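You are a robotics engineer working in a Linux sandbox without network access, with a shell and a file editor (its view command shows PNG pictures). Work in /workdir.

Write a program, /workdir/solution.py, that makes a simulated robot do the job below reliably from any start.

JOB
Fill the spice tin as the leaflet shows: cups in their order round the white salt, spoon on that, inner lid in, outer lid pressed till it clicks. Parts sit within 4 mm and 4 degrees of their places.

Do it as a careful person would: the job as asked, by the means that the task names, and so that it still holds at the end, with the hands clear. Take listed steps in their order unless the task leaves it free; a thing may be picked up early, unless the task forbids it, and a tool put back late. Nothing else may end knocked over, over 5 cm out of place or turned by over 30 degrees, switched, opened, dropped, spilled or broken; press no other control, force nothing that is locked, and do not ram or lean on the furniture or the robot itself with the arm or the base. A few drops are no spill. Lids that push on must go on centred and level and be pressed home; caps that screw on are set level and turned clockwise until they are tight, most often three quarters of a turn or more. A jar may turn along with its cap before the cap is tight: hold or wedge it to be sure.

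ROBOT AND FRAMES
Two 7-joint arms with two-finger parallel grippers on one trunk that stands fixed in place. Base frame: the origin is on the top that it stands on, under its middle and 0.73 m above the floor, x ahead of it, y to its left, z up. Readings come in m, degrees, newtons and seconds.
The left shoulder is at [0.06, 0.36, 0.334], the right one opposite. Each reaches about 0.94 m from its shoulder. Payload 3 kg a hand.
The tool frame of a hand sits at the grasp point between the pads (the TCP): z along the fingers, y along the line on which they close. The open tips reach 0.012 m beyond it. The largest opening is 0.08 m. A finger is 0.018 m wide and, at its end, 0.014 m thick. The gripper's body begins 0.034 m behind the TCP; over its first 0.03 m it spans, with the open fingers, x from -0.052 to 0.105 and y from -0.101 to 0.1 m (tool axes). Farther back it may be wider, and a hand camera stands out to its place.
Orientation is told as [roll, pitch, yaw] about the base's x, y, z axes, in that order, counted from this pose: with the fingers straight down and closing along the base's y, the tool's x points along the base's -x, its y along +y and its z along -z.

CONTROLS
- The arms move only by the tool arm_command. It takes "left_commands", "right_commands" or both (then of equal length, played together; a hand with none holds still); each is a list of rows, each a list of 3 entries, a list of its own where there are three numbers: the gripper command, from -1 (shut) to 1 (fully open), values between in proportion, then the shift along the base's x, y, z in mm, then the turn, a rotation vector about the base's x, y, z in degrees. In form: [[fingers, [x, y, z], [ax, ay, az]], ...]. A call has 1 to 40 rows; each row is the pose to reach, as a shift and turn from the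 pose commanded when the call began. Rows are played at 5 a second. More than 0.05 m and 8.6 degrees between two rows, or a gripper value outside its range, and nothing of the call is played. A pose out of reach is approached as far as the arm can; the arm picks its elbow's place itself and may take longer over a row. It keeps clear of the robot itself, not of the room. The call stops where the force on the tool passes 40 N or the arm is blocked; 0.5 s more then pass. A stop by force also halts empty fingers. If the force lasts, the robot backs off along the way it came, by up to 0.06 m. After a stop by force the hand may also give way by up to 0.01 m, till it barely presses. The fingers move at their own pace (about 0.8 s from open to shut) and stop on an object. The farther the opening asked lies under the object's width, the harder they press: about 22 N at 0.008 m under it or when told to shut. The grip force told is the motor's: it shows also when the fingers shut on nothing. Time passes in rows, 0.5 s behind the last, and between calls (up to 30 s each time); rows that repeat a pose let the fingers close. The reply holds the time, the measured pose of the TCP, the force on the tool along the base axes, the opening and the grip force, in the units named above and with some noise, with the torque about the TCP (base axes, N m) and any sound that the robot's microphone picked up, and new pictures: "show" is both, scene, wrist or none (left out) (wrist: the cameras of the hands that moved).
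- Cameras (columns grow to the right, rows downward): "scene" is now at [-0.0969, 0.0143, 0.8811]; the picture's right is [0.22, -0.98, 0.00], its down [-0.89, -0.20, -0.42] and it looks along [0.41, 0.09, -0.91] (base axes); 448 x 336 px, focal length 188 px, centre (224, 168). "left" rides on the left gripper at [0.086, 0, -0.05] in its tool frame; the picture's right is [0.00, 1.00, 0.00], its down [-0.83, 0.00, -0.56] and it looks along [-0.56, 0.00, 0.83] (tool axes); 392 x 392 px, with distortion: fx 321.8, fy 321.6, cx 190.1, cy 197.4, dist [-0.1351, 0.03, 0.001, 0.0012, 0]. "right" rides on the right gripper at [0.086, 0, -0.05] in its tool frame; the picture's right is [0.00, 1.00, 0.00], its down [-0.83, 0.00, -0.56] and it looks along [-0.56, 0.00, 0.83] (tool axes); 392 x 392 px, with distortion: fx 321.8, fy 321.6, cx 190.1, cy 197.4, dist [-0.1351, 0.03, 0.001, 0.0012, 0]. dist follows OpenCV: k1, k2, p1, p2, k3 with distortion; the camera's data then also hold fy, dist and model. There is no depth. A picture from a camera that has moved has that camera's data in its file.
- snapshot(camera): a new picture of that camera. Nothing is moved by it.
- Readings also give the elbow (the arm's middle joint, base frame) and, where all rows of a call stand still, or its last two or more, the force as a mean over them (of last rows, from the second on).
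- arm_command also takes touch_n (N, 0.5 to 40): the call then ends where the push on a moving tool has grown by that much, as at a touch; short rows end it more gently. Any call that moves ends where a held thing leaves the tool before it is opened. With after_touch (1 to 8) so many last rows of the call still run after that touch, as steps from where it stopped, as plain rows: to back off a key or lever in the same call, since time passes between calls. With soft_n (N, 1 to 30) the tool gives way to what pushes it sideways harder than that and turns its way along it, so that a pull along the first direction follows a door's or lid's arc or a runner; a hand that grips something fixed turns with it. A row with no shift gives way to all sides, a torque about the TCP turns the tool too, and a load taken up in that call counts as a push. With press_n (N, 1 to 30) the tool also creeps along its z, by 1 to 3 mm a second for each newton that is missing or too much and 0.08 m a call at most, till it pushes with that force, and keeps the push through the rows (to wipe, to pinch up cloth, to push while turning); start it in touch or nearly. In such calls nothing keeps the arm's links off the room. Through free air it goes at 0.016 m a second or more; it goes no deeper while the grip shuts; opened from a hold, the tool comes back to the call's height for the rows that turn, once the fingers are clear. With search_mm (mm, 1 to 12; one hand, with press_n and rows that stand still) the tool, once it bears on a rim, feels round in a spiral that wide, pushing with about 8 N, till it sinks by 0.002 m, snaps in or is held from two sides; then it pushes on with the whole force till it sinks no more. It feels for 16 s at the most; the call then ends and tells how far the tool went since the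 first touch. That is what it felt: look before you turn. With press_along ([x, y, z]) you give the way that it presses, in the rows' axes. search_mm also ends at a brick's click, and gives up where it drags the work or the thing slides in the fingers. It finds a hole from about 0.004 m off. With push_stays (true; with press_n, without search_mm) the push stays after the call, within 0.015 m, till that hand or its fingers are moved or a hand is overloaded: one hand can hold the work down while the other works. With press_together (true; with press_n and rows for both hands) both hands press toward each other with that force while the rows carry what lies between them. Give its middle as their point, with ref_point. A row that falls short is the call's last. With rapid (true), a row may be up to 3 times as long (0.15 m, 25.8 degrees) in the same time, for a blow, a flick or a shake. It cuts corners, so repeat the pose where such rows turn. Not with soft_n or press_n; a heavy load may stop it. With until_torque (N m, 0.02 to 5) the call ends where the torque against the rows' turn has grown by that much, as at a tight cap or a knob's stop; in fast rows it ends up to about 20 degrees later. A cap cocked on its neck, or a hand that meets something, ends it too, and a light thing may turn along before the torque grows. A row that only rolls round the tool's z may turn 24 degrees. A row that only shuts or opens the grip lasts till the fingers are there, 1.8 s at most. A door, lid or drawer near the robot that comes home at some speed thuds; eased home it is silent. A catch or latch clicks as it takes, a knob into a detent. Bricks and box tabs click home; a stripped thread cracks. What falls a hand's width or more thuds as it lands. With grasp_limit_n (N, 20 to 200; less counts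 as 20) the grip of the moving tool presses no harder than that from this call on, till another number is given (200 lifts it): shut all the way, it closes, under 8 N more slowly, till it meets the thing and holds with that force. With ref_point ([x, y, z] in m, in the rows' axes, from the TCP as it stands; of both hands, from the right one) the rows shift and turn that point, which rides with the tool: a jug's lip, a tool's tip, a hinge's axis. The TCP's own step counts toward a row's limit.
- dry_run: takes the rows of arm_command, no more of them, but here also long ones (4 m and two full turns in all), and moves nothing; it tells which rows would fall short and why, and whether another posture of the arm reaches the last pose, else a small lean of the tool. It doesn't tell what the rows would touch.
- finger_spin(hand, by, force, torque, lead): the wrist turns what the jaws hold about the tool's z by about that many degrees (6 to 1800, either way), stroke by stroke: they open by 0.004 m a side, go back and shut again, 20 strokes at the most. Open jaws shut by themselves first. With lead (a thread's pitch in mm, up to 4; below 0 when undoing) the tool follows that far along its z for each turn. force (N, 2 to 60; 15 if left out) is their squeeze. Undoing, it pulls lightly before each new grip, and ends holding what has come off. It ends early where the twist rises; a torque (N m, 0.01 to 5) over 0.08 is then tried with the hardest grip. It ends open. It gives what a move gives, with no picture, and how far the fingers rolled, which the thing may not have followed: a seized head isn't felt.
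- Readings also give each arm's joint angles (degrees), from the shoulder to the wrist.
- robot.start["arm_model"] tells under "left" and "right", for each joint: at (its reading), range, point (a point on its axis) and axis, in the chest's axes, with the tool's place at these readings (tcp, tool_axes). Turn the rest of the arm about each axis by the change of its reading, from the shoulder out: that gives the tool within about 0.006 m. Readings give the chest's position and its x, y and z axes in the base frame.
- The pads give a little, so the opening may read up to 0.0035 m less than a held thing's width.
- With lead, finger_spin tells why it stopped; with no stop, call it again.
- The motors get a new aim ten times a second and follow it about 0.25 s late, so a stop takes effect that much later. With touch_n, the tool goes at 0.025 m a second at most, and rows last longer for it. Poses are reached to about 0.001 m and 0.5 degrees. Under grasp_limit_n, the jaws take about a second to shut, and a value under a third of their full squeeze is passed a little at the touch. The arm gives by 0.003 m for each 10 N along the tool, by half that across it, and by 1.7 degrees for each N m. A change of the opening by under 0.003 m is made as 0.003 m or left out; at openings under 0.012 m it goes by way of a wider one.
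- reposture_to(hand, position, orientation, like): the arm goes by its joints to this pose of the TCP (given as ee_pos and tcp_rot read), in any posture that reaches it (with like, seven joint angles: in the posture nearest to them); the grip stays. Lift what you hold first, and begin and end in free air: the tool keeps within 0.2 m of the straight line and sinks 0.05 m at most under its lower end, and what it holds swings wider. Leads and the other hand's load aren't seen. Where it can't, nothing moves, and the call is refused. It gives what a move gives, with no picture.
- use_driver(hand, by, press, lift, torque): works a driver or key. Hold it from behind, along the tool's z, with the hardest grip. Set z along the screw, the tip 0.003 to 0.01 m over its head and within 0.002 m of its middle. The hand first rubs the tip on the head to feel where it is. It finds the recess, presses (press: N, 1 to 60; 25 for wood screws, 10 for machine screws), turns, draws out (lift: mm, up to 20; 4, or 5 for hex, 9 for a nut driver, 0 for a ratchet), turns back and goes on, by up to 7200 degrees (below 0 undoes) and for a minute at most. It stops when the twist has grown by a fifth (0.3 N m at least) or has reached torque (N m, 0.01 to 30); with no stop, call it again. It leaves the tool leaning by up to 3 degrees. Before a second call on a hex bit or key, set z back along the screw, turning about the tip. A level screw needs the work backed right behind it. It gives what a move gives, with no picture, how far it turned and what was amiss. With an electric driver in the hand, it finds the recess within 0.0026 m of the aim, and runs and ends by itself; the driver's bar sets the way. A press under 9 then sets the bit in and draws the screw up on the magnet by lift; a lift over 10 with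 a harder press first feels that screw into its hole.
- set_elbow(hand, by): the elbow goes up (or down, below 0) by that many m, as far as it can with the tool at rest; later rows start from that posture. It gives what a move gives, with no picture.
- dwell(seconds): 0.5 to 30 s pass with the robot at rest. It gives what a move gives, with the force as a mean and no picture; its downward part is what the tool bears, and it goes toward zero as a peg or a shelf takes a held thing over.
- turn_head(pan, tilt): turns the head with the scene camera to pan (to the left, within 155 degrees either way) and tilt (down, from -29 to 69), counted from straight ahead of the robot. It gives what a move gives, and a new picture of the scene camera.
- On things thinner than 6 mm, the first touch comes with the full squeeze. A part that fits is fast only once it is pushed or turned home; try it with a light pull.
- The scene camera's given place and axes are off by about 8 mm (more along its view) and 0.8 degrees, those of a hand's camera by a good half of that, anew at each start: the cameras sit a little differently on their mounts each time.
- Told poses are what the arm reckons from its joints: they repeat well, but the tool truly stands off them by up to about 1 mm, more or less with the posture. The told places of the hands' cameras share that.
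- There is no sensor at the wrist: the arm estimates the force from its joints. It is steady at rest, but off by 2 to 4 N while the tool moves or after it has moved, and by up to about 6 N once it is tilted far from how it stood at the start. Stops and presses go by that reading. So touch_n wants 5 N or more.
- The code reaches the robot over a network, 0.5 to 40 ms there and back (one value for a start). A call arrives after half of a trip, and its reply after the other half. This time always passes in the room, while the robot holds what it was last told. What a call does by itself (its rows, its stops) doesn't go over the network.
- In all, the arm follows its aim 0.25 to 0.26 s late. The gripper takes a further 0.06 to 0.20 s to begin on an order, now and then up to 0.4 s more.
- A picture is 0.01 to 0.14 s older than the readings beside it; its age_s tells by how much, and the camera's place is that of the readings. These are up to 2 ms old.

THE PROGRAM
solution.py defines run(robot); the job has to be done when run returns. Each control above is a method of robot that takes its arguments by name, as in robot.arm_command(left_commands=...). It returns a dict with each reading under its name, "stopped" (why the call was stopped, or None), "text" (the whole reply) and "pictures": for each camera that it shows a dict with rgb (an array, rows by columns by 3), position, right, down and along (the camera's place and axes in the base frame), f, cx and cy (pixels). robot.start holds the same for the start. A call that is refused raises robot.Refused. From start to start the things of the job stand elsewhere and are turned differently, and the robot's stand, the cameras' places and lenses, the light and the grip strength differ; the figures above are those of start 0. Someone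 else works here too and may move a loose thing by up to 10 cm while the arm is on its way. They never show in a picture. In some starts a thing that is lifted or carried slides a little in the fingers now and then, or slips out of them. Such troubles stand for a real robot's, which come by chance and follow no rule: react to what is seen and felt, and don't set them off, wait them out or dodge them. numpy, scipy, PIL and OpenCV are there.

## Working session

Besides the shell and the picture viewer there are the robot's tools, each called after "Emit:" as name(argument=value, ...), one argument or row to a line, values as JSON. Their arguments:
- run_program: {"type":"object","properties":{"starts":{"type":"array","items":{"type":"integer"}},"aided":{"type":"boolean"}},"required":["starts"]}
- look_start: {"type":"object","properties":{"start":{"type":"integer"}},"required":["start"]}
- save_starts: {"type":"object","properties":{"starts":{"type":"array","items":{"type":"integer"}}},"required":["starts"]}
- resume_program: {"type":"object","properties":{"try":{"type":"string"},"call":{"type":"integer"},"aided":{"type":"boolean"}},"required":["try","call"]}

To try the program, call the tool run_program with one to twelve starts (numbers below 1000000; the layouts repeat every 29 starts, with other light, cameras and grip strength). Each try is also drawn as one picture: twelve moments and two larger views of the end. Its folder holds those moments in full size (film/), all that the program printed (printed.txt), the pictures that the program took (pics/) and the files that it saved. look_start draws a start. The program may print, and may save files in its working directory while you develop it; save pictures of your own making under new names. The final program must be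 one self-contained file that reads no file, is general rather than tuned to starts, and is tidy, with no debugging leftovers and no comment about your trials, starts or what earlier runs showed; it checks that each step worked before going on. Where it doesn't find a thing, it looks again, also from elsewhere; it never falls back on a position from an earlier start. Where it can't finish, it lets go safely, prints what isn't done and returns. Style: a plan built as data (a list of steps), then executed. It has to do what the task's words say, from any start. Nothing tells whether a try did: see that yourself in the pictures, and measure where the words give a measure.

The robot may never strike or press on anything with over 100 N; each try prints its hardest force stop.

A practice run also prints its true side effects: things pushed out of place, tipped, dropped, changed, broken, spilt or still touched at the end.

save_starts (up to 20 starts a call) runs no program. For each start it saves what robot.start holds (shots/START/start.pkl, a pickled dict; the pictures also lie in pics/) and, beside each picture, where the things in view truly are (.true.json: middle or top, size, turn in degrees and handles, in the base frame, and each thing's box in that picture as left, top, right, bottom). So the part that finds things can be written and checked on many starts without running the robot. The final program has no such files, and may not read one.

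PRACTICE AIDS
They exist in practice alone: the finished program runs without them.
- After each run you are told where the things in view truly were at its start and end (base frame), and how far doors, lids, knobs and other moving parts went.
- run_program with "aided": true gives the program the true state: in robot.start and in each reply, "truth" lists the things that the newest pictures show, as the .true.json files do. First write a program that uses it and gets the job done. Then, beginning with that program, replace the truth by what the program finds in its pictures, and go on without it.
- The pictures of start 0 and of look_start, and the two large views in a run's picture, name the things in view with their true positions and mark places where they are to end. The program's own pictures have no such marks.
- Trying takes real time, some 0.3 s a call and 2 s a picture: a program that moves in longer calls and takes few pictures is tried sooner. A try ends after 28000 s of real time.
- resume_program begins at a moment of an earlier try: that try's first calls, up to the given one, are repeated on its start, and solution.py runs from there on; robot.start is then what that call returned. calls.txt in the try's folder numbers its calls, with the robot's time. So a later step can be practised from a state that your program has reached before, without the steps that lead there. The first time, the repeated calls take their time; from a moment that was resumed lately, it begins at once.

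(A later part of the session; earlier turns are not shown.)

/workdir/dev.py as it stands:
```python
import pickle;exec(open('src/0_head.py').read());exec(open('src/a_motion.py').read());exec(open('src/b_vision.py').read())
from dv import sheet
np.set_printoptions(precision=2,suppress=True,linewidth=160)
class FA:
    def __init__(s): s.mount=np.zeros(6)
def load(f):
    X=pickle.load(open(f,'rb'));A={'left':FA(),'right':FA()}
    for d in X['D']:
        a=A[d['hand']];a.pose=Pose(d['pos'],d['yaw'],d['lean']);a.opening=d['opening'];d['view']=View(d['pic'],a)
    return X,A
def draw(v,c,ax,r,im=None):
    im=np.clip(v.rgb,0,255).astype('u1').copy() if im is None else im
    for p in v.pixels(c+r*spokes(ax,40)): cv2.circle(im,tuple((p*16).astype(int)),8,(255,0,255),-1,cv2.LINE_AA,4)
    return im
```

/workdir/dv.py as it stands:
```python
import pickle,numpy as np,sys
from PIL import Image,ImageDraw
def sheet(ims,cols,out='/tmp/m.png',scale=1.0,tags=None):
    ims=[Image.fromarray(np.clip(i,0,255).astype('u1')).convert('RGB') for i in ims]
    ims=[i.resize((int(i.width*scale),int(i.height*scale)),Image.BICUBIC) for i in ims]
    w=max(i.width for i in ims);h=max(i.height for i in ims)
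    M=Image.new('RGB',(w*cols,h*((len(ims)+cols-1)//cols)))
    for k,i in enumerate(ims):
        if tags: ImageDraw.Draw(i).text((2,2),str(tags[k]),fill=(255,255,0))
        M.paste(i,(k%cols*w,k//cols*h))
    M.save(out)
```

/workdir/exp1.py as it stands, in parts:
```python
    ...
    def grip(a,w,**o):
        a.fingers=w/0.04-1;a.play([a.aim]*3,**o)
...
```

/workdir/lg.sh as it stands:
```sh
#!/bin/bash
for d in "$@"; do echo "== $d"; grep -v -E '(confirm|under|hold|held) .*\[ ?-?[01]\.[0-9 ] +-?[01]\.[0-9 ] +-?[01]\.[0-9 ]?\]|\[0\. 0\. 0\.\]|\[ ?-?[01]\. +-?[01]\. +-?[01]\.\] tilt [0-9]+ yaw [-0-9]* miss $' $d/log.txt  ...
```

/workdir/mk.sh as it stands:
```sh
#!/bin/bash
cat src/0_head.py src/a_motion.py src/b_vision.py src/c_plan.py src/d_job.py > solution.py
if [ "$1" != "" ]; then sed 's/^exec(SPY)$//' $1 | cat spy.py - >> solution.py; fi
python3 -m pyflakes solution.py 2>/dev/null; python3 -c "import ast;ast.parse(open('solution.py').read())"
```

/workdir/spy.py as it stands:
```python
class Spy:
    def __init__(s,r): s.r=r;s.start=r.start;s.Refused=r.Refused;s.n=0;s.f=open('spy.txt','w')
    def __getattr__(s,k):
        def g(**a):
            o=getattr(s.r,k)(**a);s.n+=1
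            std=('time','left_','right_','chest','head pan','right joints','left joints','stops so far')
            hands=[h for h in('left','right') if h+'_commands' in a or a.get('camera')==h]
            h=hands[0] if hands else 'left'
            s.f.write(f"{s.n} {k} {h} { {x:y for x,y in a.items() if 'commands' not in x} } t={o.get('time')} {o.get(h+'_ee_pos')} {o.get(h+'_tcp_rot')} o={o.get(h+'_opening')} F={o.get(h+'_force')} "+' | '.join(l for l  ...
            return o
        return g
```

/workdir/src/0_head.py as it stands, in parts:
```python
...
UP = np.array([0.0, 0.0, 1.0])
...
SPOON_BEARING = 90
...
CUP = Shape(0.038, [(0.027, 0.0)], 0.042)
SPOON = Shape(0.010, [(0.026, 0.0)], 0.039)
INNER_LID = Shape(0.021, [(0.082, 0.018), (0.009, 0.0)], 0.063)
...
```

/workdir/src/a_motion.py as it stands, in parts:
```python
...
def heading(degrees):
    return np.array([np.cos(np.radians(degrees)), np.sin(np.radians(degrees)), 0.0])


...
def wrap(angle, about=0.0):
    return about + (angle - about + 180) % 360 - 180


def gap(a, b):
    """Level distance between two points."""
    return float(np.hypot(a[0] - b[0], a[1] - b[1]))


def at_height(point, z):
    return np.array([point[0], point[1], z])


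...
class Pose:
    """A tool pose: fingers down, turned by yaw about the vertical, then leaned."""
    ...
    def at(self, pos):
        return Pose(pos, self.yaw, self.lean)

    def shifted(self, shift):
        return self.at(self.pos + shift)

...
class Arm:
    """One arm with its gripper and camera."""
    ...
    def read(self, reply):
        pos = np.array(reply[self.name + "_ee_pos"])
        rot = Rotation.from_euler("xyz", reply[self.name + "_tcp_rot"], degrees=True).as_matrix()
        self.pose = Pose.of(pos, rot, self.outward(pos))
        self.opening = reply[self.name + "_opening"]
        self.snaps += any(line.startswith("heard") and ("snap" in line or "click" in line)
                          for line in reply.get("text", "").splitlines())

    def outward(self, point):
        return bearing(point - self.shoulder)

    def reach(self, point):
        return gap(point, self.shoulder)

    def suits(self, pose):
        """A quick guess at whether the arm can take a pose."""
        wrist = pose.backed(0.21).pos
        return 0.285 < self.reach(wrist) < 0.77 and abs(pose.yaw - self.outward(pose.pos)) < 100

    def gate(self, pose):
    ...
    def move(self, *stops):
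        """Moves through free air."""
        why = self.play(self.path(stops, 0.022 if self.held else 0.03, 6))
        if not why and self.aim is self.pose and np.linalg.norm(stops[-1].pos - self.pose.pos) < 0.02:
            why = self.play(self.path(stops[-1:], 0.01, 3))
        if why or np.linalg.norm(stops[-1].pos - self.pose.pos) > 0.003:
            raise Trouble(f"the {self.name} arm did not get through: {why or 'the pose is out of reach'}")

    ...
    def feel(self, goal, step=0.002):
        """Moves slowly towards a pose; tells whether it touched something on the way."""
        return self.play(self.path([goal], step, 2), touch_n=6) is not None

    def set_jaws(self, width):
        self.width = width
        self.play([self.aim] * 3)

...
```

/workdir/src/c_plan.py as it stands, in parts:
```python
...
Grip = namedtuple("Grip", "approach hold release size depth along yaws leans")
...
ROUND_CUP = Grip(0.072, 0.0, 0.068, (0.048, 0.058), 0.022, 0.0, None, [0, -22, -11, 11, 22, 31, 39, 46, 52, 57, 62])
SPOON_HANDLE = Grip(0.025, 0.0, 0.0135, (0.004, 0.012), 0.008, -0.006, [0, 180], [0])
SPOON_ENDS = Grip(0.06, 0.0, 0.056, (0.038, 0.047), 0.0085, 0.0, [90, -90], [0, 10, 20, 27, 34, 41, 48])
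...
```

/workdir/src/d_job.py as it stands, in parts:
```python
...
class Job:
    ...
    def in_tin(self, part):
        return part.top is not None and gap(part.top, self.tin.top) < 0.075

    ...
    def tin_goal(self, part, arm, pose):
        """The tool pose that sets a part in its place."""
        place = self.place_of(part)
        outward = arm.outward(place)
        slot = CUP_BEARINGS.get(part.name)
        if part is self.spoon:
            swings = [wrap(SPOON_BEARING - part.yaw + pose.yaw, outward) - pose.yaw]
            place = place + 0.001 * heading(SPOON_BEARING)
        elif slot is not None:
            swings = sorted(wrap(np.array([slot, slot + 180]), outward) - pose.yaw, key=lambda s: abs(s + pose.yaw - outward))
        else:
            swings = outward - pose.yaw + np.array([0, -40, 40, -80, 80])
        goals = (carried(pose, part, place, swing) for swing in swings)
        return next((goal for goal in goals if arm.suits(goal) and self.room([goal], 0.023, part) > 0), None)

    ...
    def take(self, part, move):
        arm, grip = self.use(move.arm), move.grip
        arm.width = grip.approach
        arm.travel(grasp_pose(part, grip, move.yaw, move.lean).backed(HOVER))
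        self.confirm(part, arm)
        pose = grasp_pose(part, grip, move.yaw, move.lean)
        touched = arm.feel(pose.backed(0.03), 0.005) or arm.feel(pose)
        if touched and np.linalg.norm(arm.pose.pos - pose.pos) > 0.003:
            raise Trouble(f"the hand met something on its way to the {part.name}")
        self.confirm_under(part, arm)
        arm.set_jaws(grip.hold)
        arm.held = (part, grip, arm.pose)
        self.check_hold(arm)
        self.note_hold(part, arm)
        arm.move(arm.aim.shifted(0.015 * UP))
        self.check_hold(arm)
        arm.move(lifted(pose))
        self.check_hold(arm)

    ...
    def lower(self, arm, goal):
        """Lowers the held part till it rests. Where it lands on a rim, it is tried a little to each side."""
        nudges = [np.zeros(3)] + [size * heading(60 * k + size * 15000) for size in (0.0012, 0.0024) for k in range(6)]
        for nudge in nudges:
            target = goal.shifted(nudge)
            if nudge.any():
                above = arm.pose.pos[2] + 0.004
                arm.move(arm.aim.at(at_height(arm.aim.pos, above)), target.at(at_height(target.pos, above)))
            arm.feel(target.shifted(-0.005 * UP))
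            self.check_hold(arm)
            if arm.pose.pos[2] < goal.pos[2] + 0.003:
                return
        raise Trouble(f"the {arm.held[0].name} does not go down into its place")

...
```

```bash
cd /workdir && sed -n -e 231,243p runs/017_start1/spy.txt | cut -c1-160;  sed -n -e 503,517p runs/017_start17/spy.txt | cut -c1-160; grep spoon runs/017_start1/log.txt; grep dry_run runs/017_start17/spy.txt | cut -d' ' -f1,3,9- | cut -c1-330 | sed -n '18,42p'; python3 - <<'E'
from dev import *
ims=[];tags=[]
for s,ns in((1,range(226,244)),(17,range(500,517))):
    X,A=load(f'runs/017_start{s}/data.pkl')
    for d in X['D']:
        if d['n'] in ns and d['tag']!='held': ims.append(d['pic']['rgb']*1.3);tags.append(f"{d['n']} {d['tag']} {d['name']} {d['pos'].round(3)}");print(d['n'],d['truth']['spice spoon'])
sheet(ims,5,'/tmp/m.png',1.0,tags)
E
```

```text
231 snapshot right {'camera': 'right'} t=None None None o=None F=None taken
232 arm_command right {} t=397.8 [0.2508, 0.1991, 0.034] [0.0, -0.1, 90.0] o=0.007 F=[0.3, 0.4, 2.4] 
233 snapshot right {'camera': 'right'} t=None None None o=None F=None taken
234 arm_command right {} t=398.6 [0.2504, 0.1988, 0.0491] [0.0, -0.2, 90.0] o=0.007 F=[0.5, -0.7, -2.2] 
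235 arm_command right {} t=399.7 [0.2512, 0.1986, 0.0938] [0.0, -0.1, 89.9] o=0.007 F=[0.3, -0.7, 0.5] 
236 arm_command right {} t=404.8 [0.346, -0.1249, 0.1123] [0.0, -0.2, 90.0] o=0.007 F=[-0.7, 1.1, -0.1] 
237 snapshot right {'camera': 'right'} t=None None None o=None F=None taken
238 snapshot right {'camera': 'right'} t=None None None o=None F=None taken
239 arm_command right {} t=405.6 [0.3466, -0.1251, 0.1119] [0.0, -0.1, 90.0] o=0.007 F=[-0.7, -0.2, -0.1] 
240 arm_command right {'touch_n': 6} t=412.8 [0.3469, -0.1247, 0.0497] [0.0, -0.1, 90.0] o=0.007 F=[-1.1, 0.0, 0.5] stopped in row 31 (right hand): the force on
241 arm_command right {} t=414.1 [0.3469, -0.1247, 0.0496] [0.0, -0.1, 90.0] o=0.0131 F=[-1.1, -0.1, 0.6] 
242 arm_command right {} t=415.4 [0.3463, -0.1244, 0.1344] [0.0, -0.2, 90.0] o=0.0131 F=[0.0, 0.9, 0.6] 
243 snapshot right {'camera': 'right'} t=None None None o=None F=None taken
503 arm_command left {'touch_n': 6} t=473.6 [0.394, 0.2856, 0.0261] [0.1, -0.1, -90.0] o=0.0246 F=[2.7, 0.1, 0.3] 
504 snapshot left {'camera': 'left'} t=None None None o=None F=None taken
505 arm_command left {} t=475.2 [0.394, 0.2856, 0.0261] [0.1, -0.1, -90.0] o=0.007 F=[2.6, 0.2, 0.5] 
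506 snapshot left {'camera': 'left'} t=None None None o=None F=None taken
507 arm_command left {} t=475.9 [0.3943, 0.2855, 0.0413] [0.1, -0.1, -90.1] o=0.007 F=[2.5, 1.3, -0.4] 
508 arm_command left {} t=477.1 [0.3942, 0.2864, 0.0861] [0.1, -0.1, -90.0] o=0.007 F=[0.3, -1.2, -0.5] 
509 arm_command left {} t=481.4 [0.3361, 0.0425, 0.1116] [0.1, 0.0, -90.0] o=0.007 F=[1.0, 0.3, 1.0] 
510 snapshot left {'camera': 'left'} t=None None None o=None F=None taken
511 snapshot left {'camera': 'left'} t=None None None o=None F=None taken
512 arm_command left {} t=482.3 [0.3363, 0.0417, 0.1119] [0.1, 0.0, -90.0] o=0.007 F=[0.4, 0.1, 1.0] 
513 arm_command left {'touch_n': 6} t=489.0 [0.3365, 0.0417, 0.0501] [0.1, 0.0, -90.0] o=0.007 F=[0.9, -1.0, 0.2] 
514 arm_command left {} t=491.0 [0.3365, 0.0416, 0.0501] [0.2, -0.1, -90.0] o=0.0136 F=[1.0, -0.8, 0.3] 
515 arm_command left {} t=492.5 [0.3358, 0.042, 0.1349] [0.1, -0.1, -90.0] o=0.0136 F=[1.1, 0.1, -1.0] 
516 snapshot left {'camera': 'left'} t=None None None o=None F=None taken
517 arm_command left {} t=498.3 [0.299, 0.7007, 0.2794] [-0.3, 0.1, 45.1] o=0.0136 F=[1.2, 0.0, -1.5] 
TAKE spoon right yaw 90 lean 0 hold (0.004, 0.012)
228 confirm spoon right [0. 0. 0.] tilt 0 yaw 90 miss 
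231 under spoon right [0. 0. 0.] tilt 0 yaw 90 miss 
233 hold spoon right [-1.  0.  0.] tilt 0 yaw 90 miss 
237 held spoon right [ 0.8 -0.   0.7] tilt 0 yaw 90 miss 
243 again spoon right [ 1.9 -0.2  0.3] tilt 0 yaw 93 miss [ 2.  1. -5.]
TAKE spoon right yaw 93 lean 0 hold (0.004, 0.012)
260 confirm spoon right [0. 0. 0.] tilt 0 yaw 93 miss 
TAKE spoon right yaw 93 lean 0 hold (0.004, 0.012)
280 confirm spoon right [0. 0. 0.] tilt 0 yaw 93 miss 
61 right F=None right hand would fall short: row 6, 7, 8, 9, 10, 11 (row 6: the arm would meet the other arm; short by 0.085 m and 2.0 degrees; another posture of the arm reaches the last pose)
62 right F=None right hand would fall short: row 6, 7, 8, 9, 10, 11 (row 6: the arm would meet the other arm; short by 0.069 m and 15.0 degrees; another posture of the arm reaches the last pose)
63 right F=None right hand would fall short: row 6, 7, 8, 9, 10, 11 (row 6: the arm would meet the other arm; short by 0.13 m and 12.0 degrees; another posture of the arm reaches the last pose)
64 right F=None right hand would fall short: row 6, 7, 8, 9, 10, 11 (row 6: the arm would meet the other arm; short by 0.103 m and 5.0 degrees; another posture of the arm reaches the last pose)
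65 right F=None right hand would fall short: row 6, 7, 8, 9, 10, 11 (row 6: the arm would meet the other arm; short by 0.099 m and 4.0 degrees; another posture of the arm reaches the last pose)
66 right F=None right hand would fall short: row 6, 7, 8, 9, 10, 11 (row 6: the arm would meet the other arm; short by 0.119 m and 8.0 degrees; another posture of the arm reaches the last pose)
67 right F=None right hand would fall short: row 6, 7, 8, 9, 10, 11 (row 6: the arm would meet the other arm; short by 0.098 m and 12.0 degrees; another posture of the arm reaches the last pose)
68 right F=None every row is in reach
87 right F=None right hand would fall short: row 4, 5, 6, 7, 8, 9 (row 4: the arm would meet the other arm; short by 0.041 m and 1.0 degrees; another posture of the arm reaches the last pose)
88 right F=None right hand would fall short: row 5, 6, 7, 8, 9, 10 (row 5: the arm would meet the other arm; short by 0.045 m and 25.0 degrees; another posture of the arm reaches the last pose)
89 right F=None right hand would fall short: row 4, 5, 6, 7, 8, 9 (row 4: the arm would meet the other arm; short by 0.07 m and 5.0 degrees; another posture of the arm reaches the last pose)
90 right F=None right hand would fall short: row 4, 5, 6, 7, 8, 9 (row 4: the arm would meet the other arm; short by 0.075 m and 4.0 degrees; another posture of the arm reaches the last pose)
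91 right F=None right hand would fall short: row 5, 6, 7, 8, 9, 10, 11 (row 5: the arm would meet the other arm; short by 0.022 m and 11.0 degrees; another posture of the arm reaches the last pose)
92 right F=None right hand would fall short: row 4, 5, 6, 7, 8, 9 (row 4: the arm would meet the other arm; short by 0.083 m and 3.0 degrees; another posture of the arm reaches the last pose)
93 right F=None right hand would fall short: row 4, 5, 6, 7, 8, 9, 10 (row 4: the arm would meet the other arm; short by 0.004 m and 2.0 degrees; another posture of the arm reaches the last pose)
94 right F=None right hand would fall short: row 3, 4, 5, 6, 7, 8, 9 (row 3: the arm would meet the other arm; short by 0.005 m and 1.0 degrees; another posture of the arm reaches the last pose)
95 right F=None right hand would fall short: row 4, 5, 6, 7, 8, 9 (row 4: the arm would meet the other arm; short by 0.086 m and 9.0 degrees; another posture of the arm reaches the last pose)
96 right F=None right hand would fall short: row 4, 5, 6, 7, 8, 9 (row 4: the arm would meet the other arm; short by 0.094 m and 7.0 degrees; another posture of the arm reaches the last pose)
97 right F=None right hand would fall short: row 4, 5, 6, 7, 8, 9 (row 4: the arm would meet the other arm; short by 0.113 m and 18.0 degrees; another posture of the arm reaches the last pose)
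98 right F=None right hand would fall short: row 3, 4, 5, 6, 7, 8, 9 (row 3: the arm would meet the other arm; short by 0.006 m and 1.0 degrees; another posture of the arm reaches the last pose)
99 right F=None right hand would fall short: row 4, 5, 6, 7, 8, 9 (row 4: the arm would meet the other arm; short by 0.05 m and 11.0 degrees; another posture of the arm reaches the last pose)
100 right F=None right hand would fall short: row 4, 5, 6, 7, 8, 9 (row 4: the arm would meet the other arm; short by 0.04 m and 7.0 degrees; another posture of the arm reaches the last pose)
101 right F=None right hand would fall short: row 4, 5, 6, 7, 8 (row 4: the arm would meet the other arm; short by 0.04 m and 6.0 degrees; another posture of the arm reaches the last pose)
102 right F=None right hand would fall short: row 4, 5, 6, 7, 8, 9 (row 4: the arm would meet the other arm; short by 0.05 m and 13.0 degrees; another posture of the arm reaches the last pose)
103 right F=None right hand would fall short: row 4, 5, 6, 7, 8, 9 (row 4: the arm would meet the other arm; short by 0.04 m and 4.0 degrees; another posture of the arm reaches the last pose)
228 {'name': 'spice spoon', 'centre': [0.251, 0.205, 0.025], 'size': [0.044, 0.02, 0.01], 'yaw': -90.0, 'tilt': 0, 'foot_top_z': [0.02, 0.03]}
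231 {'name': 'spice spoon', 'centre': [0.251, 0.205, 0.025], 'size': [0.044, 0.02, 0.01], 'yaw': -90.0, 'tilt': 0, 'foot_top_z': [0.02, 0.03]}
233 {'name': 'spice spoon', 'centre': [0.25, 0.205, 0.025], 'size': [0.044, 0.02, 0.01], 'yaw': -90.0, 'tilt': 0, 'foot_top_z': [0.02, 0.03]}
238 {'name': 'spice spoon', 'centre': [0.346, -0.119, 0.104], 'size': [0.044, 0.02, 0.01], 'yaw': -90.0, 'tilt': 0, 'foot_top_z': [0.099, 0.109]}
243 {'name': 'spice spoon', 'centre': [0.348, -0.119, 0.041], 'size': [0.044, 0.02, 0.01], 'yaw': -87.0, 'tilt': 0, 'foot_top_z': [0.036, 0.046]}
501 {'name': 'spice spoon', 'centre': [0.395, 0.292, 0.017], 'size': [0.044, 0.02, 0.01], 'yaw': -90.0, 'tilt': 0, 'foot_top_z': [0.012, 0.022]}
504 {'name': 'spice spoon', 'centre': [0.395, 0.292, 0.017], 'size': [0.044, 0.02, 0.01], 'yaw': -90.0, 'tilt': 0, 'foot_top_z': [0.012, 0.022]}
506 {'name': 'spice spoon', 'centre': [0.394, 0.292, 0.017], 'size': [0.044, 0.02, 0.01], 'yaw': -90.0, 'tilt': 0, 'foot_top_z': [0.012, 0.022]}
511 {'name': 'spice spoon', 'centre': [0.336, 0.049, 0.103], 'size': [0.044, 0.02, 0.01], 'yaw': -90.0, 'tilt': 0, 'foot_top_z': [0.098, 0.108]}
516 {'name': 'spice spoon', 'centre': [0.336, 0.048, 0.126], 'size': [0.044, 0.02, 0.01], 'yaw': -89.0, 'tilt': 0, 'foot_top_z': [0.121, 0.131]}
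```

View /tmp/m.png

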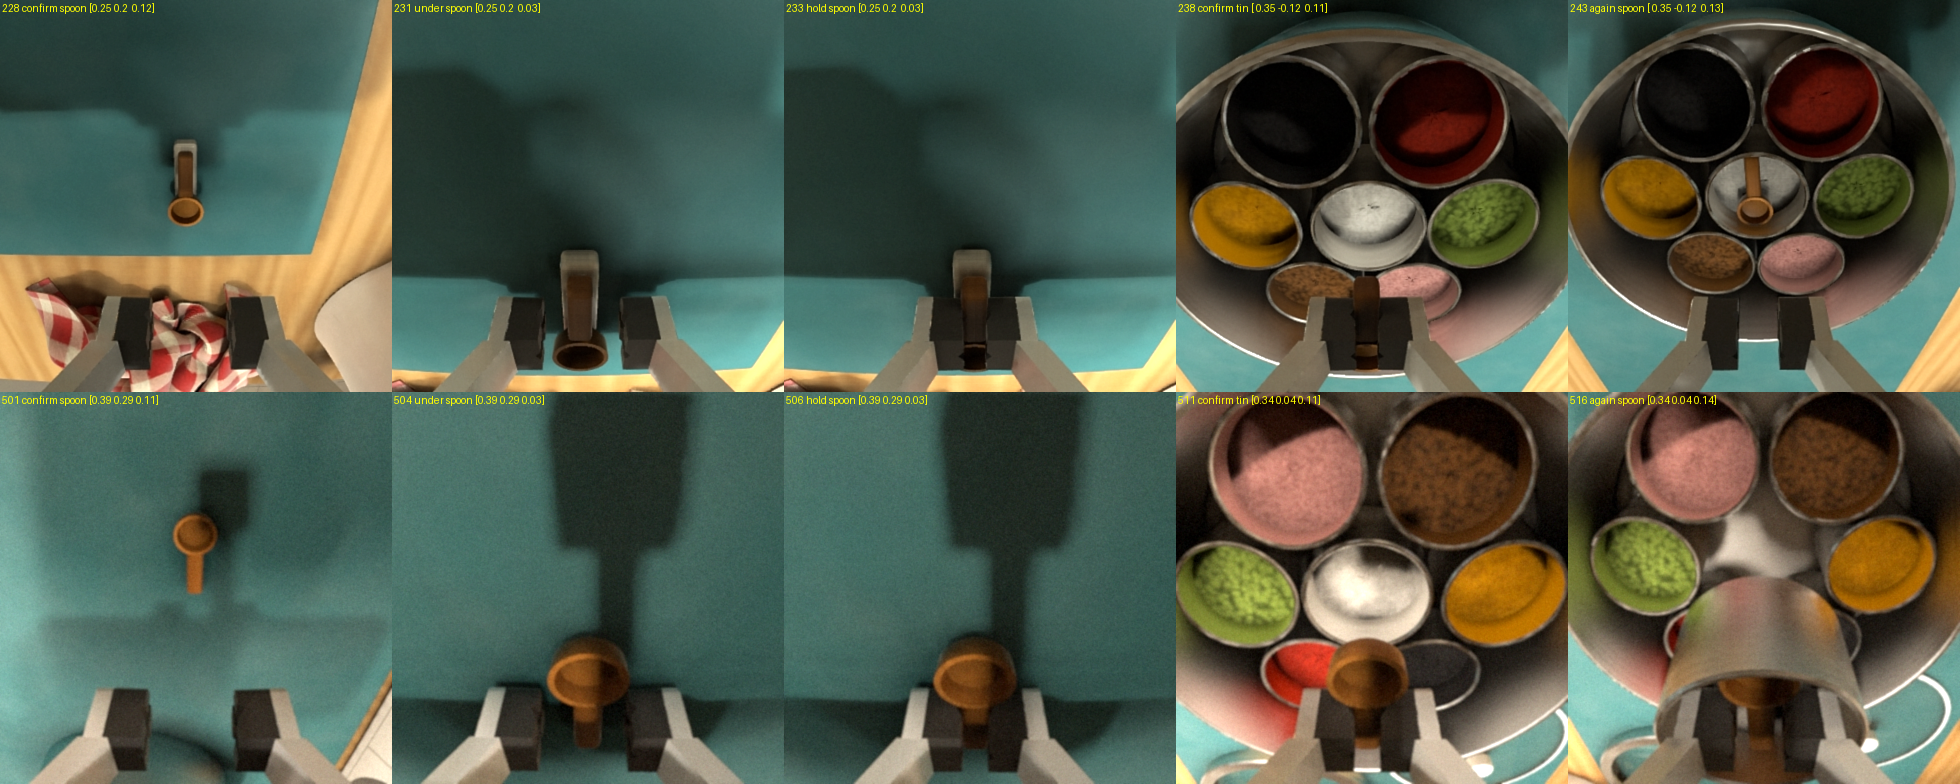

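```bash
cd /workdir && cat > exp3.py <<'E'
import pickle
def run(robot):
    robot=Spy(robot)
    R=Arm(robot,'right');R.width=0.0
    def tr():
        r=robot.snapshot(camera='right');T={t['name']:t for t in r['truth']};t=T['spice spoon'];return np.array(t['centre'])*1000,t['yaw']+180,np.array(T['salt cup']['centre'])*1000
    for hold,rel in((0.0,0.012),(0.0,0.0105),(0.005,0.012),(0.005,0.0105)):
        o=[]
        for k in range(4):
            c,y,s=tr()
            goal=Pose(R.pose.pos+np.r_[s[:2]+[0,1.5]-c[:2],0]/1000,R.pose.yaw+90-y);goal=goal.at(at_height(goal.pos,0.066))
            R.move(goal);R.feel(goal.at(at_height(goal.pos,0.044)),0.001);a,ya,s=tr();z=R.pose.pos[2]
            R.set_jaws(rel);op=R.opening;p=R.aim;R.move(p.shifted(0.008*UP));R.move(p.shifted(0.02*UP));b,yb,s2=tr()
            o.append(f"z{z*1000:.1f} {op*1000:.1f} k{(b-a).round(0)}{wrap(yb-ya):.0f} s{(s2-s).round(0)}")
            p=Pose(at_height(b/1000-0.0065*heading(yb),0.0497),yb);R.move(p.shifted(0.015*UP));R.feel(p);R.set_jaws(hold);o[-1]+=f' {R.opening*1000:.1f}';R.move(R.aim.shifted(0.016*UP))
        print(hold,rel,'; '.join(o))
E
cat src/0_head.py src/a_motion.py spy.py exp3.py | sed 's/self.shoulder = np.add.*/self.shoulder = np.array([0.06, 0.36 if name == "left" else -0.36, 0.334])/' > solution.py
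```

```text
(no output)
```

Emit:
resume_program(
  try="runs/017_start1",
  call=239,
  aided=true,
)

```text
start 1: the program ran to its end; ended at 615 s after 192 calls; force stops 0; side effects: db spoon is still touched; picture: runs/018_start1/film.png
truly, at the start (base frame, m): spice tin middle [0.346, -0.12, 0.047], turned -90.0 degrees; salt cup middle [0.176, 0.04, 0.031], turned -25.0 degrees; turmeric cup middle [0.146, -0.057, 0.027], turned -114.0 degrees; nigella cup middle [0.513, 0.203, 0.031], turned 75.0 degrees; chilli cup middle [0.332, 0.021, 0.031], turned 78.0 degrees; fennel cup middle [0.251, 0.115, 0.031], turned -90.0 degrees; rock salt cup middle [0.351, 0.129, 0.031], turned 165.0 degrees; cumin cup middle [0.166, 0.166, 0.031], turned -37.0 degrees; spice spoon middle [0.251, 0.205, 0.025], turned -90.0 degrees; inner lid middle [0.443, -0.312, 0.023], turned -90.0 degrees; glass-topped lid middle [0.266, -0.405, 0.031], turned -90.0 degrees; spice tin leaflet middle [0.648, -0.122, 0.133], turned -90.0 degrees; teal styling board middle [0.351, -0.12, 0.006], turned -90.0 degrees
truly, at the end (base frame, m): spice tin middle [0.346, -0.12, 0.047], turned -90.0 degrees; salt cup middle [0.345, -0.12, 0.035], turned -16.0 degrees; turmeric cup middle [0.402, -0.119, 0.035], turned 48.0 degrees; nigella cup middle [0.374, -0.169, 0.035], turned 34.0 degrees; chilli cup middle [0.318, -0.169, 0.035], turned 52.0 degrees; fennel cup middle [0.29, -0.12, 0.035], turned -38.0 degrees; rock salt cup middle [0.319, -0.071, 0.035], turned 143.0 degrees; cumin cup middle [0.374, -0.071, 0.035], turned -56.0 degrees; spice spoon middle [0.344, -0.118, 0.057], turned -90.0 degrees; glass-topped lid middle [0.266, -0.405, 0.031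], turned -90.0 degrees; teal styling board middle [0.351, -0.12, 0.006], turned -90.0 degrees; spice tin leaflet middle [0.648, -0.122, 0.133], turned -90.0 degrees; spoon rest middle [0.251, 0.205, 0.016], turned -90.0 degrees; red towel middle [0.271, 0.378, 0.025], its own corners [[0.364, 0.306, 0.001], [0.257, 0.398, 0.001], [0.221, 0.312, 0.001], [0.352, 0.422, 0.001]], 21% lying open
0.0 0.012 z49.4 12.1 k[0. 0. 0.]0 s[0. 0. 0.] 7.0; z49.8 13.0 k[0. 0. 0.]0 s[ 0. -1.  0.] 7.0; z49.3 12.1 k[0. 1. 0.]0 s[0. 0. 0.] 7.0; z49.6 12.1 k[0. 0. 0.]0 s[0. 0. 0.] 7.0
0.0 0.0105 z49.1 10.1 k[0. 0. 0.]0 s[0. 0. 0.] 7.0; z49.5 10.1 k[0. 0. 0.]0 s[0. 0. 0.] 7.0; z49.1 10.1 k[ 0. -1.  0.]1 s[0. 0. 0.] 7.0; z50.2 10.1 k[0. 0. 0.]0 s[0. 0. 0.] 7.0
0.005 0.012 z49.3 12.1 k[0. 0. 0.]0 s[1. 0. 0.] 7.2; z49.6 12.2 k[0. 0. 0.]0 s[0. 0. 0.] 7.2; z49.8 12.2 k[0. 0. 0.]0 s[0. 0. 0.] 7.4; z49.8 12.4 k[0. 0. 0.]0 s[ 0. -1.  0.] 7.2
0.005 0.0105 z49.5 10.3 k[0. 0. 0.]0 s[0. 0. 0.] 7.2; z50.1 10.3 k[0. 0. 0.]0 s[0. 0. 0.] 7.2; z49.7 10.3 k[0. 0. 0.]0 s[0. 0. 0.] 7.2; z49.6 10.3 k[0. 0. 0.]0 s[0. 0. 0.] 7.4
```

```bash
cd /workdir && cat > ed.py <<'E'
def sub(f,a,b):
    s=open(f).read();assert a in s,a;open(f,'w').write(s.replace(a,b))
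E
python3 - <<'E'
from ed import sub
sub('src/0_head.py','[(0.026, 0.0)], 0.039)','[(0.026, 0.0)], 0.034)')
sub('src/c_plan.py','Grip(0.025, 0.0, 0.0135, (0.004, 0.012), 0.008, -0.006,','Grip(0.025, 0.0, 0.0105, (0.004, 0.0095), 0.008, -0.0065,')
sub('src/a_motion.py','''        return 0.285 < self.reach(wrist) < 0.77 and abs(pose.yaw - self.outward(pose.pos)) < 100
''','''        other = self.shoulder * [1, -1, 1]
        return (0.285 < self.reach(wrist) < 0.77 and min(gap(pose.pos, other), gap(wrist, other)) > 0.19
                and abs(pose.yaw - self.outward(pose.pos)) < 100)
''')
sub('src/d_job.py','''            arm.feel(target.shifted(-0.005 * UP))
''','''            if not arm.feel(target.shifted(0.005 * UP)):
                arm.feel(target.shifted(-0.006 * UP), 0.001)
''')
sub('src/d_job.py','arm.width = grip.approach','arm.width = min(grip.approach, grip.release) if self.in_tin(part) else grip.approach')
sub('src/d_job.py','place = place + 0.001 * heading(SPOON_BEARING)','place = place + 0.0012 * heading(SPOON_BEARING)')
E
./mk.sh aided.py
```

```text
(no output)
```

Emit:
run_program(
  starts=[8,16,3,20],
  aided=true,
)

```text
start 8: the program crashed; ended at 257 s after 154 calls; force stops 0; side effects: pressed on leaflet rack with the arm or base; picture: runs/019_start8/film.png
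truly, at the start (base frame, m): spice tin middle [0.346, 0.08, 0.047], turned -90.0 degrees; salt cup middle [0.473, 0.492, 0.025], turned -165.0 degrees; turmeric cup middle [0.147, 0.255, 0.027], turned 64.0 degrees; nigella cup middle [0.51, 0.398, 0.031], turned -94.0 degrees; chilli cup middle [0.382, 0.234, 0.031], turned 117.0 degrees; fennel cup middle [0.187, 0.342, 0.031], turned 3.0 degrees; rock salt cup middle [0.203, 0.155, 0.031], turned 175.0 degrees; cumin cup middle [0.377, 0.327, 0.031], turned -161.0 degrees; spice spoon middle [0.251, 0.405, 0.025], turned -90.0 degrees; inner lid middle [0.443, -0.112, 0.023], turned -90.0 degrees; glass-topped lid middle [0.216, -0.144, 0.031], turned -169.0 degrees; spoon rest middle [0.251, 0.405, 0.016], turned -90.0 degrees; red towel middle [0.271, 0.578, 0.025], its own corners [[0.364, 0.506, 0.001], [0.257, 0.598, 0.001], [0.221, 0.512, 0.001], [0.352, 0.622, 0.001]], 21% lying open
truly, at the end (base frame, m): spice tin middle [0.346, 0.08, 0.047], turned -90.0 degrees; salt cup middle [0.346, 0.079, 0.035], turned 57.0 degrees; turmeric cup middle [0.147, 0.255, 0.027], turned 64.0 degrees; nigella cup middle [0.373, 0.032, 0.035], turned -158.0 degrees; chilli cup middle [0.318, 0.031, 0.035], turned 95.0 degrees; fennel cup middle [0.187, 0.342, 0.031], turned 3.0 degrees; rock salt cup middle [0.317, 0.128, 0.035], turned -49.0 degrees; cumin cup middle [0.377, 0.327, 0.031], turned -161.0 degrees; spice spoon middle [0.251, 0.405, 0.025], turned -90.0 degrees; inner lid middle [0.443, -0.112, 0.023], turned -90.0 degrees; glass-topped lid middle [0.216, -0.144, 0.031], turned -169.0 degrees; red towel middle [0.271, 0.578, 0.025], its own corners [[0.364, 0.506, 0.001], [0.257, 0.598, 0.001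], [0.221, 0.512, 0.001], [0.352, 0.622, 0.001]], 21% lying open; teal styling board middle [0.351, 0.08, 0.006], turned -90.0 degrees
self.bring(part, fine_grip, 0.002) if tilt(part.axis) < 6 else None
          ~~~~~~~~~~^^^^^^^^^^^^^^^^^^^^^^^^
  File "solution.py", line 660, in bring
    move, goal = self.choose(part, grip, margin, lambda arm, pose: self.tin_goal(part, arm, pose))
                 ~~~~~~~~~~~^^^^^^^^^^^^^^^^^^^^^^^^^^^^^^^^^^^^^^^^^^^^^^^^^^^^^^^^^^^^^^^^^^^^^^
  File "solution.py", line 549, in choose
    stops = (self.use(arm).route(arm.aim, pose.backed(HOVER)) + [pose, lifted(pose)]
             ~~~~~~~~^^^^^
  File "solution.py", line 506, in use
    self.park(self.right if arm is self.left else self.left)
    ~~~~~~~~~^^^^^^^^^^^^^^^^^^^^^^^^^^^^^^^^^^^^^^^^^^^^^^^
  File "solution.py", line 503, in park
    arm.travel(self.parks[arm])
    ~~~~~~~~~~^^^^^^^^^^^^^^^^^
  File "solution.py", line 210, in travel
    self.move(*self.route(self.aim, goal))
    ~~~~~~~~~^^^^^^^^^^^^^^^^^^^^^^^^^^^^^
  File "solution.py", line 207, in move
    raise Trouble(f"the {self.name} arm did not get through: {why or 'the pose is out of reach'}")
<run_path>.Trouble: the right arm did not get through: stopped in row 15 (right hand): the arm was blocked (forearm on something outside); the commanded pose is now the measured one

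During handling of the above exception, another exception occurred:

Traceback (most recent call last):
  File "solution.py", line 841, in run
    try: run0(Spy(robot))
         ~~~~^^^^^^^^^^^^
  File "solution.py", line 764, in run
    job.survey()
    ~~~~~~~~~~^^
  File "solution.py", line 816, in survey
    s.use(a);a.width=0.08
    ~~~~~^^^
  File "solution.py", line 506, in use
    self.park(self.right if arm is self.left else self.left)
    ~~~~~~~~~^^^^^^^^^^^^^^^^^^^^^^^^^^^^^^^^^^^^^^^^^^^^^^^
  File "solution.py", line 503, in park
    arm.travel(self.parks[arm])
    ~~~~~~~~~~^^^^^^^^^^^^^^^^^
  File "solution.py", line 210, in travel
    self.move(*self.route(self.aim, goal))
    ~~~~~~~~~^^^^^^^^^^^^^^^^^^^^^^^^^^^^^
  File "solution.py", line 207, in move
    raise Trouble(f"the {self.name} arm did not get through: {why or 'the pose is out of reach'}")
<run_path>.Trouble: the right arm did not get through: stopped in row 4 (right hand): the arm was blocked (forearm on something outside); the commanded pose is now the measured one

start 16: the program crashed; ended at 150 s after 90 calls; force stops 0; side effects: none; picture: runs/019_start16/film.png
truly, at the start (base frame, m): spice tin middle [0.333, -0.14, 0.047], turned -91.0 degrees; salt cup middle [0.221, 0.107, 0.031], turned -105.0 degrees; turmeric cup middle [0.139, -0.025, 0.028], turned 49.0 degrees; nigella cup middle [0.353, 0.208, 0.031], turned -104.0 degrees; chilli cup middle [0.448, 0.05, 0.031], turned 175.0 degrees; fennel cup middle [0.161, -0.156, 0.031], turned 29.0 degrees; rock salt cup middle [0.475, 0.266, 0.026], turned 155.0 degrees; cumin cup middle [0.494, 0.151, 0.031], turned 126.0 degrees; spice spoon middle [0.243, 0.187, 0.025], turned -91.0 degrees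; inner lid middle [0.426, -0.333, 0.023], turned -91.0 degrees; glass-topped lid middle [0.217, -0.515, 0.029], turned 84.0 degrees; spice tin leaflet middle [0.646, -0.12, 0.133], turned -90.0 degrees; teal styling board middle [0.338, -0.14, 0.006], turned -91.0 degrees
truly, at the end (base frame, m): spice tin middle [0.333, -0.14, 0.047], turned -91.0 degrees; salt cup middle [0.333, -0.14, 0.035], turned -108.0 degrees; turmeric cup middle [0.198, -0.003, 0.031], turned 157.0 degrees; nigella cup middle [0.353, 0.208, 0.031], turned -104.0 degrees; chilli cup middle [0.448, 0.05, 0.031], turned 175.0 degrees; fennel cup middle [0.161, -0.156, 0.031], turned 29.0 degrees; rock salt cup middle [0.475, 0.266, 0.026], turned 155.0 degrees; cumin cup middle [0.494, 0.151, 0.031], turned 126.0 degrees; spice spoon middle [0.243, 0.187, 0.025], turned -91.0 degrees; inner lid middle [0.426, -0.333, 0.023], turned -91.0 degrees; glass-topped lid middle [0.217, -0.515, 0.029], turned 84.0 degrees; spice tin leaflet middle [0.646, -0.12, 0.133], turned -90.0 degrees; teal styling board middle [0.338, -0.14, 0.006], turned -91.0 degrees; red towel middle [0.271, 0.378, 0.025], its own corners [[0.364, 0.306, 0.001], [0.257, 0.398, 0.001], [0.221, 0.312, 0.001], [0.352, 0.422, 0.001]], 21% lying open
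Traceback (most recent call last):
  File "solution.py", line 841, in run
    try: run0(Spy(robot))
         ~~~~^^^^^^^^^^^^
  File "solution.py", line 759, in run
    do_next(steps)
    ~~~~~~~^^^^^^^
  File "solution.py", line 743, in do_next
    return step.action(step.part, margin)
           ~~~~~~~~~~~^^^^^^^^^^^^^^^^^^^
  File "solution.py", line 690, in put_in
    arm = self.bring(part, fine_grip, 0.002)
  File "solution.py", line 664, in bring
    self.take(part, move)
    ~~~~~~~~~^^^^^^^^^^^^
  File "solution.py", line 837, in _take
    note('TAKE',part.name,move.arm.name,'yaw',round(move.yaw),'lean',move.lean,'hold',move.grip.size);Job0.take(s,part,move)
                                                                                                      ~~~~~~~~~^^^^^^^^^^^^^
  File "solution.py", line 596, in take
    arm.travel(grasp_pose(part, grip, move.yaw, move.lean).backed(HOVER))
    ~~~~~~~~~~^^^^^^^^^^^^^^^^^^^^^^^^^^^^^^^^^^^^^^^^^^^^^^^^^^^^^^^^^^^
  File "solution.py", line 210, in travel
    self.move(*self.route(self.aim, goal))
    ~~~~~~~~~^^^^^^^^^^^^^^^^^^^^^^^^^^^^^
  File "solution.py", line 203, in move
    why = self.play(self.path(stops, 0.022 if self.held else 0.03, 6))
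  File "solution.py", line 192, in play
    reply = self.robot.arm_command(**self.rows(part), **options)
  File "solution.py", line 772, in g
    o=getattr(s.r,k)(**a);s.n+=1
Refused: row 13 steps farther than a row can; nothing moved

start 3: the program ran to its end; ended at 595 s after 352 calls; force stops 0; side effects: none; picture: runs/019_start3/film.png
truly, at the start (base frame, m): spice tin middle [0.346, 0.08, 0.047], turned -90.0 degrees; salt cup middle [0.459, 0.46, 0.031], turned -41.0 degrees; turmeric cup middle [0.291, 0.314, 0.031], turned 27.0 degrees; nigella cup middle [0.165, 0.283, 0.031], turned 16.0 degrees; chilli cup middle [0.497, 0.15, 0.031], turned -159.0 degrees; fennel cup middle [0.377, 0.48, 0.028], turned 95.0 degrees; rock salt cup middle [0.397, 0.345, 0.031], turned -176.0 degrees; cumin cup middle [0.525, 0.363, 0.031], turned -138.0 degrees; inner lid middle [0.443, -0.112, 0.023], turned -90.0 degrees; glass-topped lid middle [0.204, -0.145, 0.031], turned 94.0 degrees; red towel middle [0.271, 0.578, 0.025], its own corners [[0.364, 0.506, 0.001], [0.257, 0.598, 0.001], [0.221, 0.512, 0.001], [0.352, 0.622, 0.001]], 21% lying open
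truly, at the end (base frame, m): spice tin middle [0.346, 0.08, 0.047], turned -90.0 degrees; salt cup middle [0.346, 0.08, 0.035], turned -99.0 degrees; turmeric cup middle [0.403, 0.08, 0.035], turned -60.0 degrees; nigella cup middle [0.372, 0.03, 0.035], turned 35.0 degrees; chilli cup middle [0.318, 0.03, 0.035], turned 106.0 degrees; fennel cup middle [0.289, 0.08, 0.035], turned -77.0 degrees; rock salt cup middle [0.317, 0.128, 0.035], turned 129.0 degrees; cumin cup middle [0.376, 0.127, 0.035], turned 102.0 degrees; inner lid middle [0.443, -0.112, 0.023], turned -90.0 degrees; glass-topped lid middle [0.204, -0.145, 0.031], turned 94.0 degrees; red towel middle [0.271, 0.578, 0.025], its own corners [[0.364, 0.506, 0.001], [0.257, 0.598, 0.001], [0.221, 0.512, 0.001], [0.352, 0.622, 0.001]], 21% lying open; spoon rest middle [0.251, 0.405, 0.016], turned -90.0 degrees
Trouble: the inner lid is not in the fingers
Trouble: the inner lid is not in the fingers
Trouble: the inner lid is not in the fingers
Trouble: the inner lid is not in the fingers
Not done: ['inner lid', 'outer lid']

start 20: the program ran to its end; ended at 601 s after 351 calls; force stops 0; side effects: none; picture: runs/019_start20/film.png
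truly, at the start (base frame, m): spice tin middle [0.408, -0.097, 0.047], turned -2.0 degrees; salt cup middle [0.149, 0.172, 0.028], turned -79.0 degrees; turmeric cup middle [0.145, 0.018, 0.027], turned 150.0 degrees; nigella cup middle [0.432, 0.284, 0.027], turned -66.0 degrees; chilli cup middle [0.352, 0.099, 0.031], turned 54.0 degrees; fennel cup middle [0.425, 0.193, 0.031], turned -103.0 degrees; rock salt cup middle [0.509, 0.188, 0.031], turned 146.0 degrees; cumin cup middle [0.204, -0.071, 0.031], turned -41.0 degrees; inner lid middle [0.438, -0.311, 0.023], turned -91.0 degrees; glass-topped lid middle [0.26, -0.402, 0.031], turned -91.0 degrees; spice tin leaflet middle [0.646, -0.12, 0.133], turned -90.0 degrees; teal styling board middle [0.347, -0.118, 0.006], turned -91.0 degrees
truly, at the end (base frame, m): spice tin middle [0.408, -0.097, 0.047], turned -2.0 degrees; salt cup middle [0.408, -0.097, 0.035], turned 28.0 degrees; turmeric cup middle [0.464, -0.098, 0.035], turned 109.0 degrees; nigella cup middle [0.436, -0.147, 0.035], turned -87.0 degrees; chilli cup middle [0.38, -0.145, 0.035], turned -27.0 degrees; fennel cup middle [0.351, -0.097, 0.035], turned -78.0 degrees; rock salt cup middle [0.38, -0.048, 0.035], turned 107.0 degrees; cumin cup middle [0.435, -0.048, 0.035], turned -13.0 degrees; inner lid middle [0.437, -0.308, 0.023], turned -90.0 degrees; glass-topped lid middle [0.26, -0.402, 0.031], turned -91.0 degrees; spice tin leaflet middle [0.646, -0.12, 0.133], turned -90.0 degrees; teal styling board middle [0.347, -0.118, 0.006], turned -91.0 degrees; red towel middle [0.271, 0.378, 0.025], its own corners [[0.364, 0.306, 0.001], [0.257, 0.398, 0.001], [0.221, 0.312, 0.001], [0.351, 0.423, 0.001]], 21% lying open
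Trouble: the inner lid is not in the fingers
Trouble: the inner lid is not in the fingers
Trouble: the inner lid is not in the fingers
Trouble: the inner lid is not in the fingers
Not done: ['inner lid', 'outer lid']
```

```bash
cd /workdir; ./lg.sh runs/019*
```

```text
== runs/019_start16
no calib left -45 0.19 15;no calib left 0 0.2 0;TAKE salt left yaw -58 lean 0;TAKE turmeric right yaw 3 lean 22;87 again turmeric right [-0.4  0.9 -0.3] ;TAKE turmeric left yaw -69 lean 0;
== runs/019_start20
no calib left -45 0.19 15;TAKE salt right yaw 6 lean 31;71 again salt right [-0.1 -0.3 -0.2] ;TAKE salt left yaw -55 lean 0;91 again salt left [ 0.6  0.2 -0.2] miss [1. 0. 0.];TAKE turmeric left yaw -2 lean 22;108 again turmeric left [ 0.2  0.  -0.3] ;TAKE turmeric left yaw -61 lean 0;127 again turmeric left [-0.2 -0.8 -0.3] miss [-0.5 -1.   0. ];TAKE nigella left yaw -85 lean 22;144 again nigella left [-1.1  0.4 -0.3] ;TAKE nigella left yaw -61 lean 0;163 again nigella left [ 0.2 -0.6 -0.5] miss [-0.2 -1.1  0. ];TAKE chilli left yaw -42 lean 0;182 again chilli left [-0.4  1.2 -0. ] miss [0.3 0.9 0. ];TAKE fennel left yaw -25 lean 0;201 again fennel left [-0.4 -0.4 -0.2] miss [-0.5  0.   0. ];TAKE rock salt left yaw -21 lean 0;220 again rock salt left [ 0.3 -0.2 -0. ] miss [0.3 0.1 0. ];TAKE cumin right yaw 34 lean 0;240 again cumin right [-0.5  0.6 -0.6] miss [-1.2  0.1  0. ];TAKE spoon right yaw 89 lean 0;259 again spoon right [-1.3  1.   0.2] yaw 87 miss [-1.  2.  0.];TAKE inner lid right yaw 7 lean 0;TAKE inner lid right yaw 7 lean 0;TAKE inner lid right yaw 8 lean 0;TAKE inner lid right yaw 8 lean 0;
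== runs/019_start3
TAKE salt left yaw 14 lean 0;TAKE turmeric right yaw 86 lean 0;93 again turmeric right [ 0.7 -0.3 -0.1] miss [0.5 0.  0. ];TAKE chilli left yaw -26 lean 0;113 again chilli left [ 0.3 -0.6 -0.1] miss [ 0.3 -1.1  0. ];TAKE fennel left yaw -68 lean 22;130 again fennel left [-1.2 -0.2 -0. ] ;TAKE fennel left yaw -92 lean 0;149 again fennel left [-0.7  0.1 -0.1] miss [-0.5  0.   0. ];TAKE rock salt left yaw -3 lean 0;168 again rock salt left [-0.3 -0.6 -0.1] miss [-0.7 -0.9  0. ];TAKE nigella left yaw -36 lean 52;185 again nigella left [ 0.3 -0.1 -0.1] ;TAKE nigella left yaw -14 lean 0;204 again nigella left [-2.  -1.1  0.2] miss [-2.2 -1.1  0. ];TAKE cumin left yaw 0 lean 0;223 again cumin left [ 1.8 -2.  -0. ] miss [ 1.8 -1.9  0. ];TAKE spoon left yaw 0 lean 27;240 again spoon left [ 0.  -0.4  0.3] yaw 90 ;TAKE spoon left yaw -90 lean 0;259 again spoon left [-0.2 -0.4 -0.4] yaw 90 miss [0. 1. 0.];TAKE inner lid right yaw 33 lean 0;TAKE inner lid right yaw 33 lean 0;TAKE inner lid right yaw 33 lean 0;TAKE inner lid right yaw 33 lean 0;
== runs/019_start8
TAKE salt left yaw 48 lean -11;71 again salt left [-0.9 -0.4  0. ] ;TAKE salt left yaw 9 lean 0;90 again salt left [-0.1 -0.1 -0. ] miss [ 0. -1.  0.];TAKE nigella left yaw 5 lean 0;109 again nigella left [-0.7  0.2 -0. ] miss [-1.2  0.9  0. ];TAKE chilli left yaw -96 lean 0;128 again chilli left [-0.2 -0.  -0.1] miss [ 0.3 -0.1  0. ];TAKE rock salt right yaw -16 lean 0;148 again rock salt right [-0.7 -1.8 -0. ] miss [-0.7 -0.9  0. ];
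```

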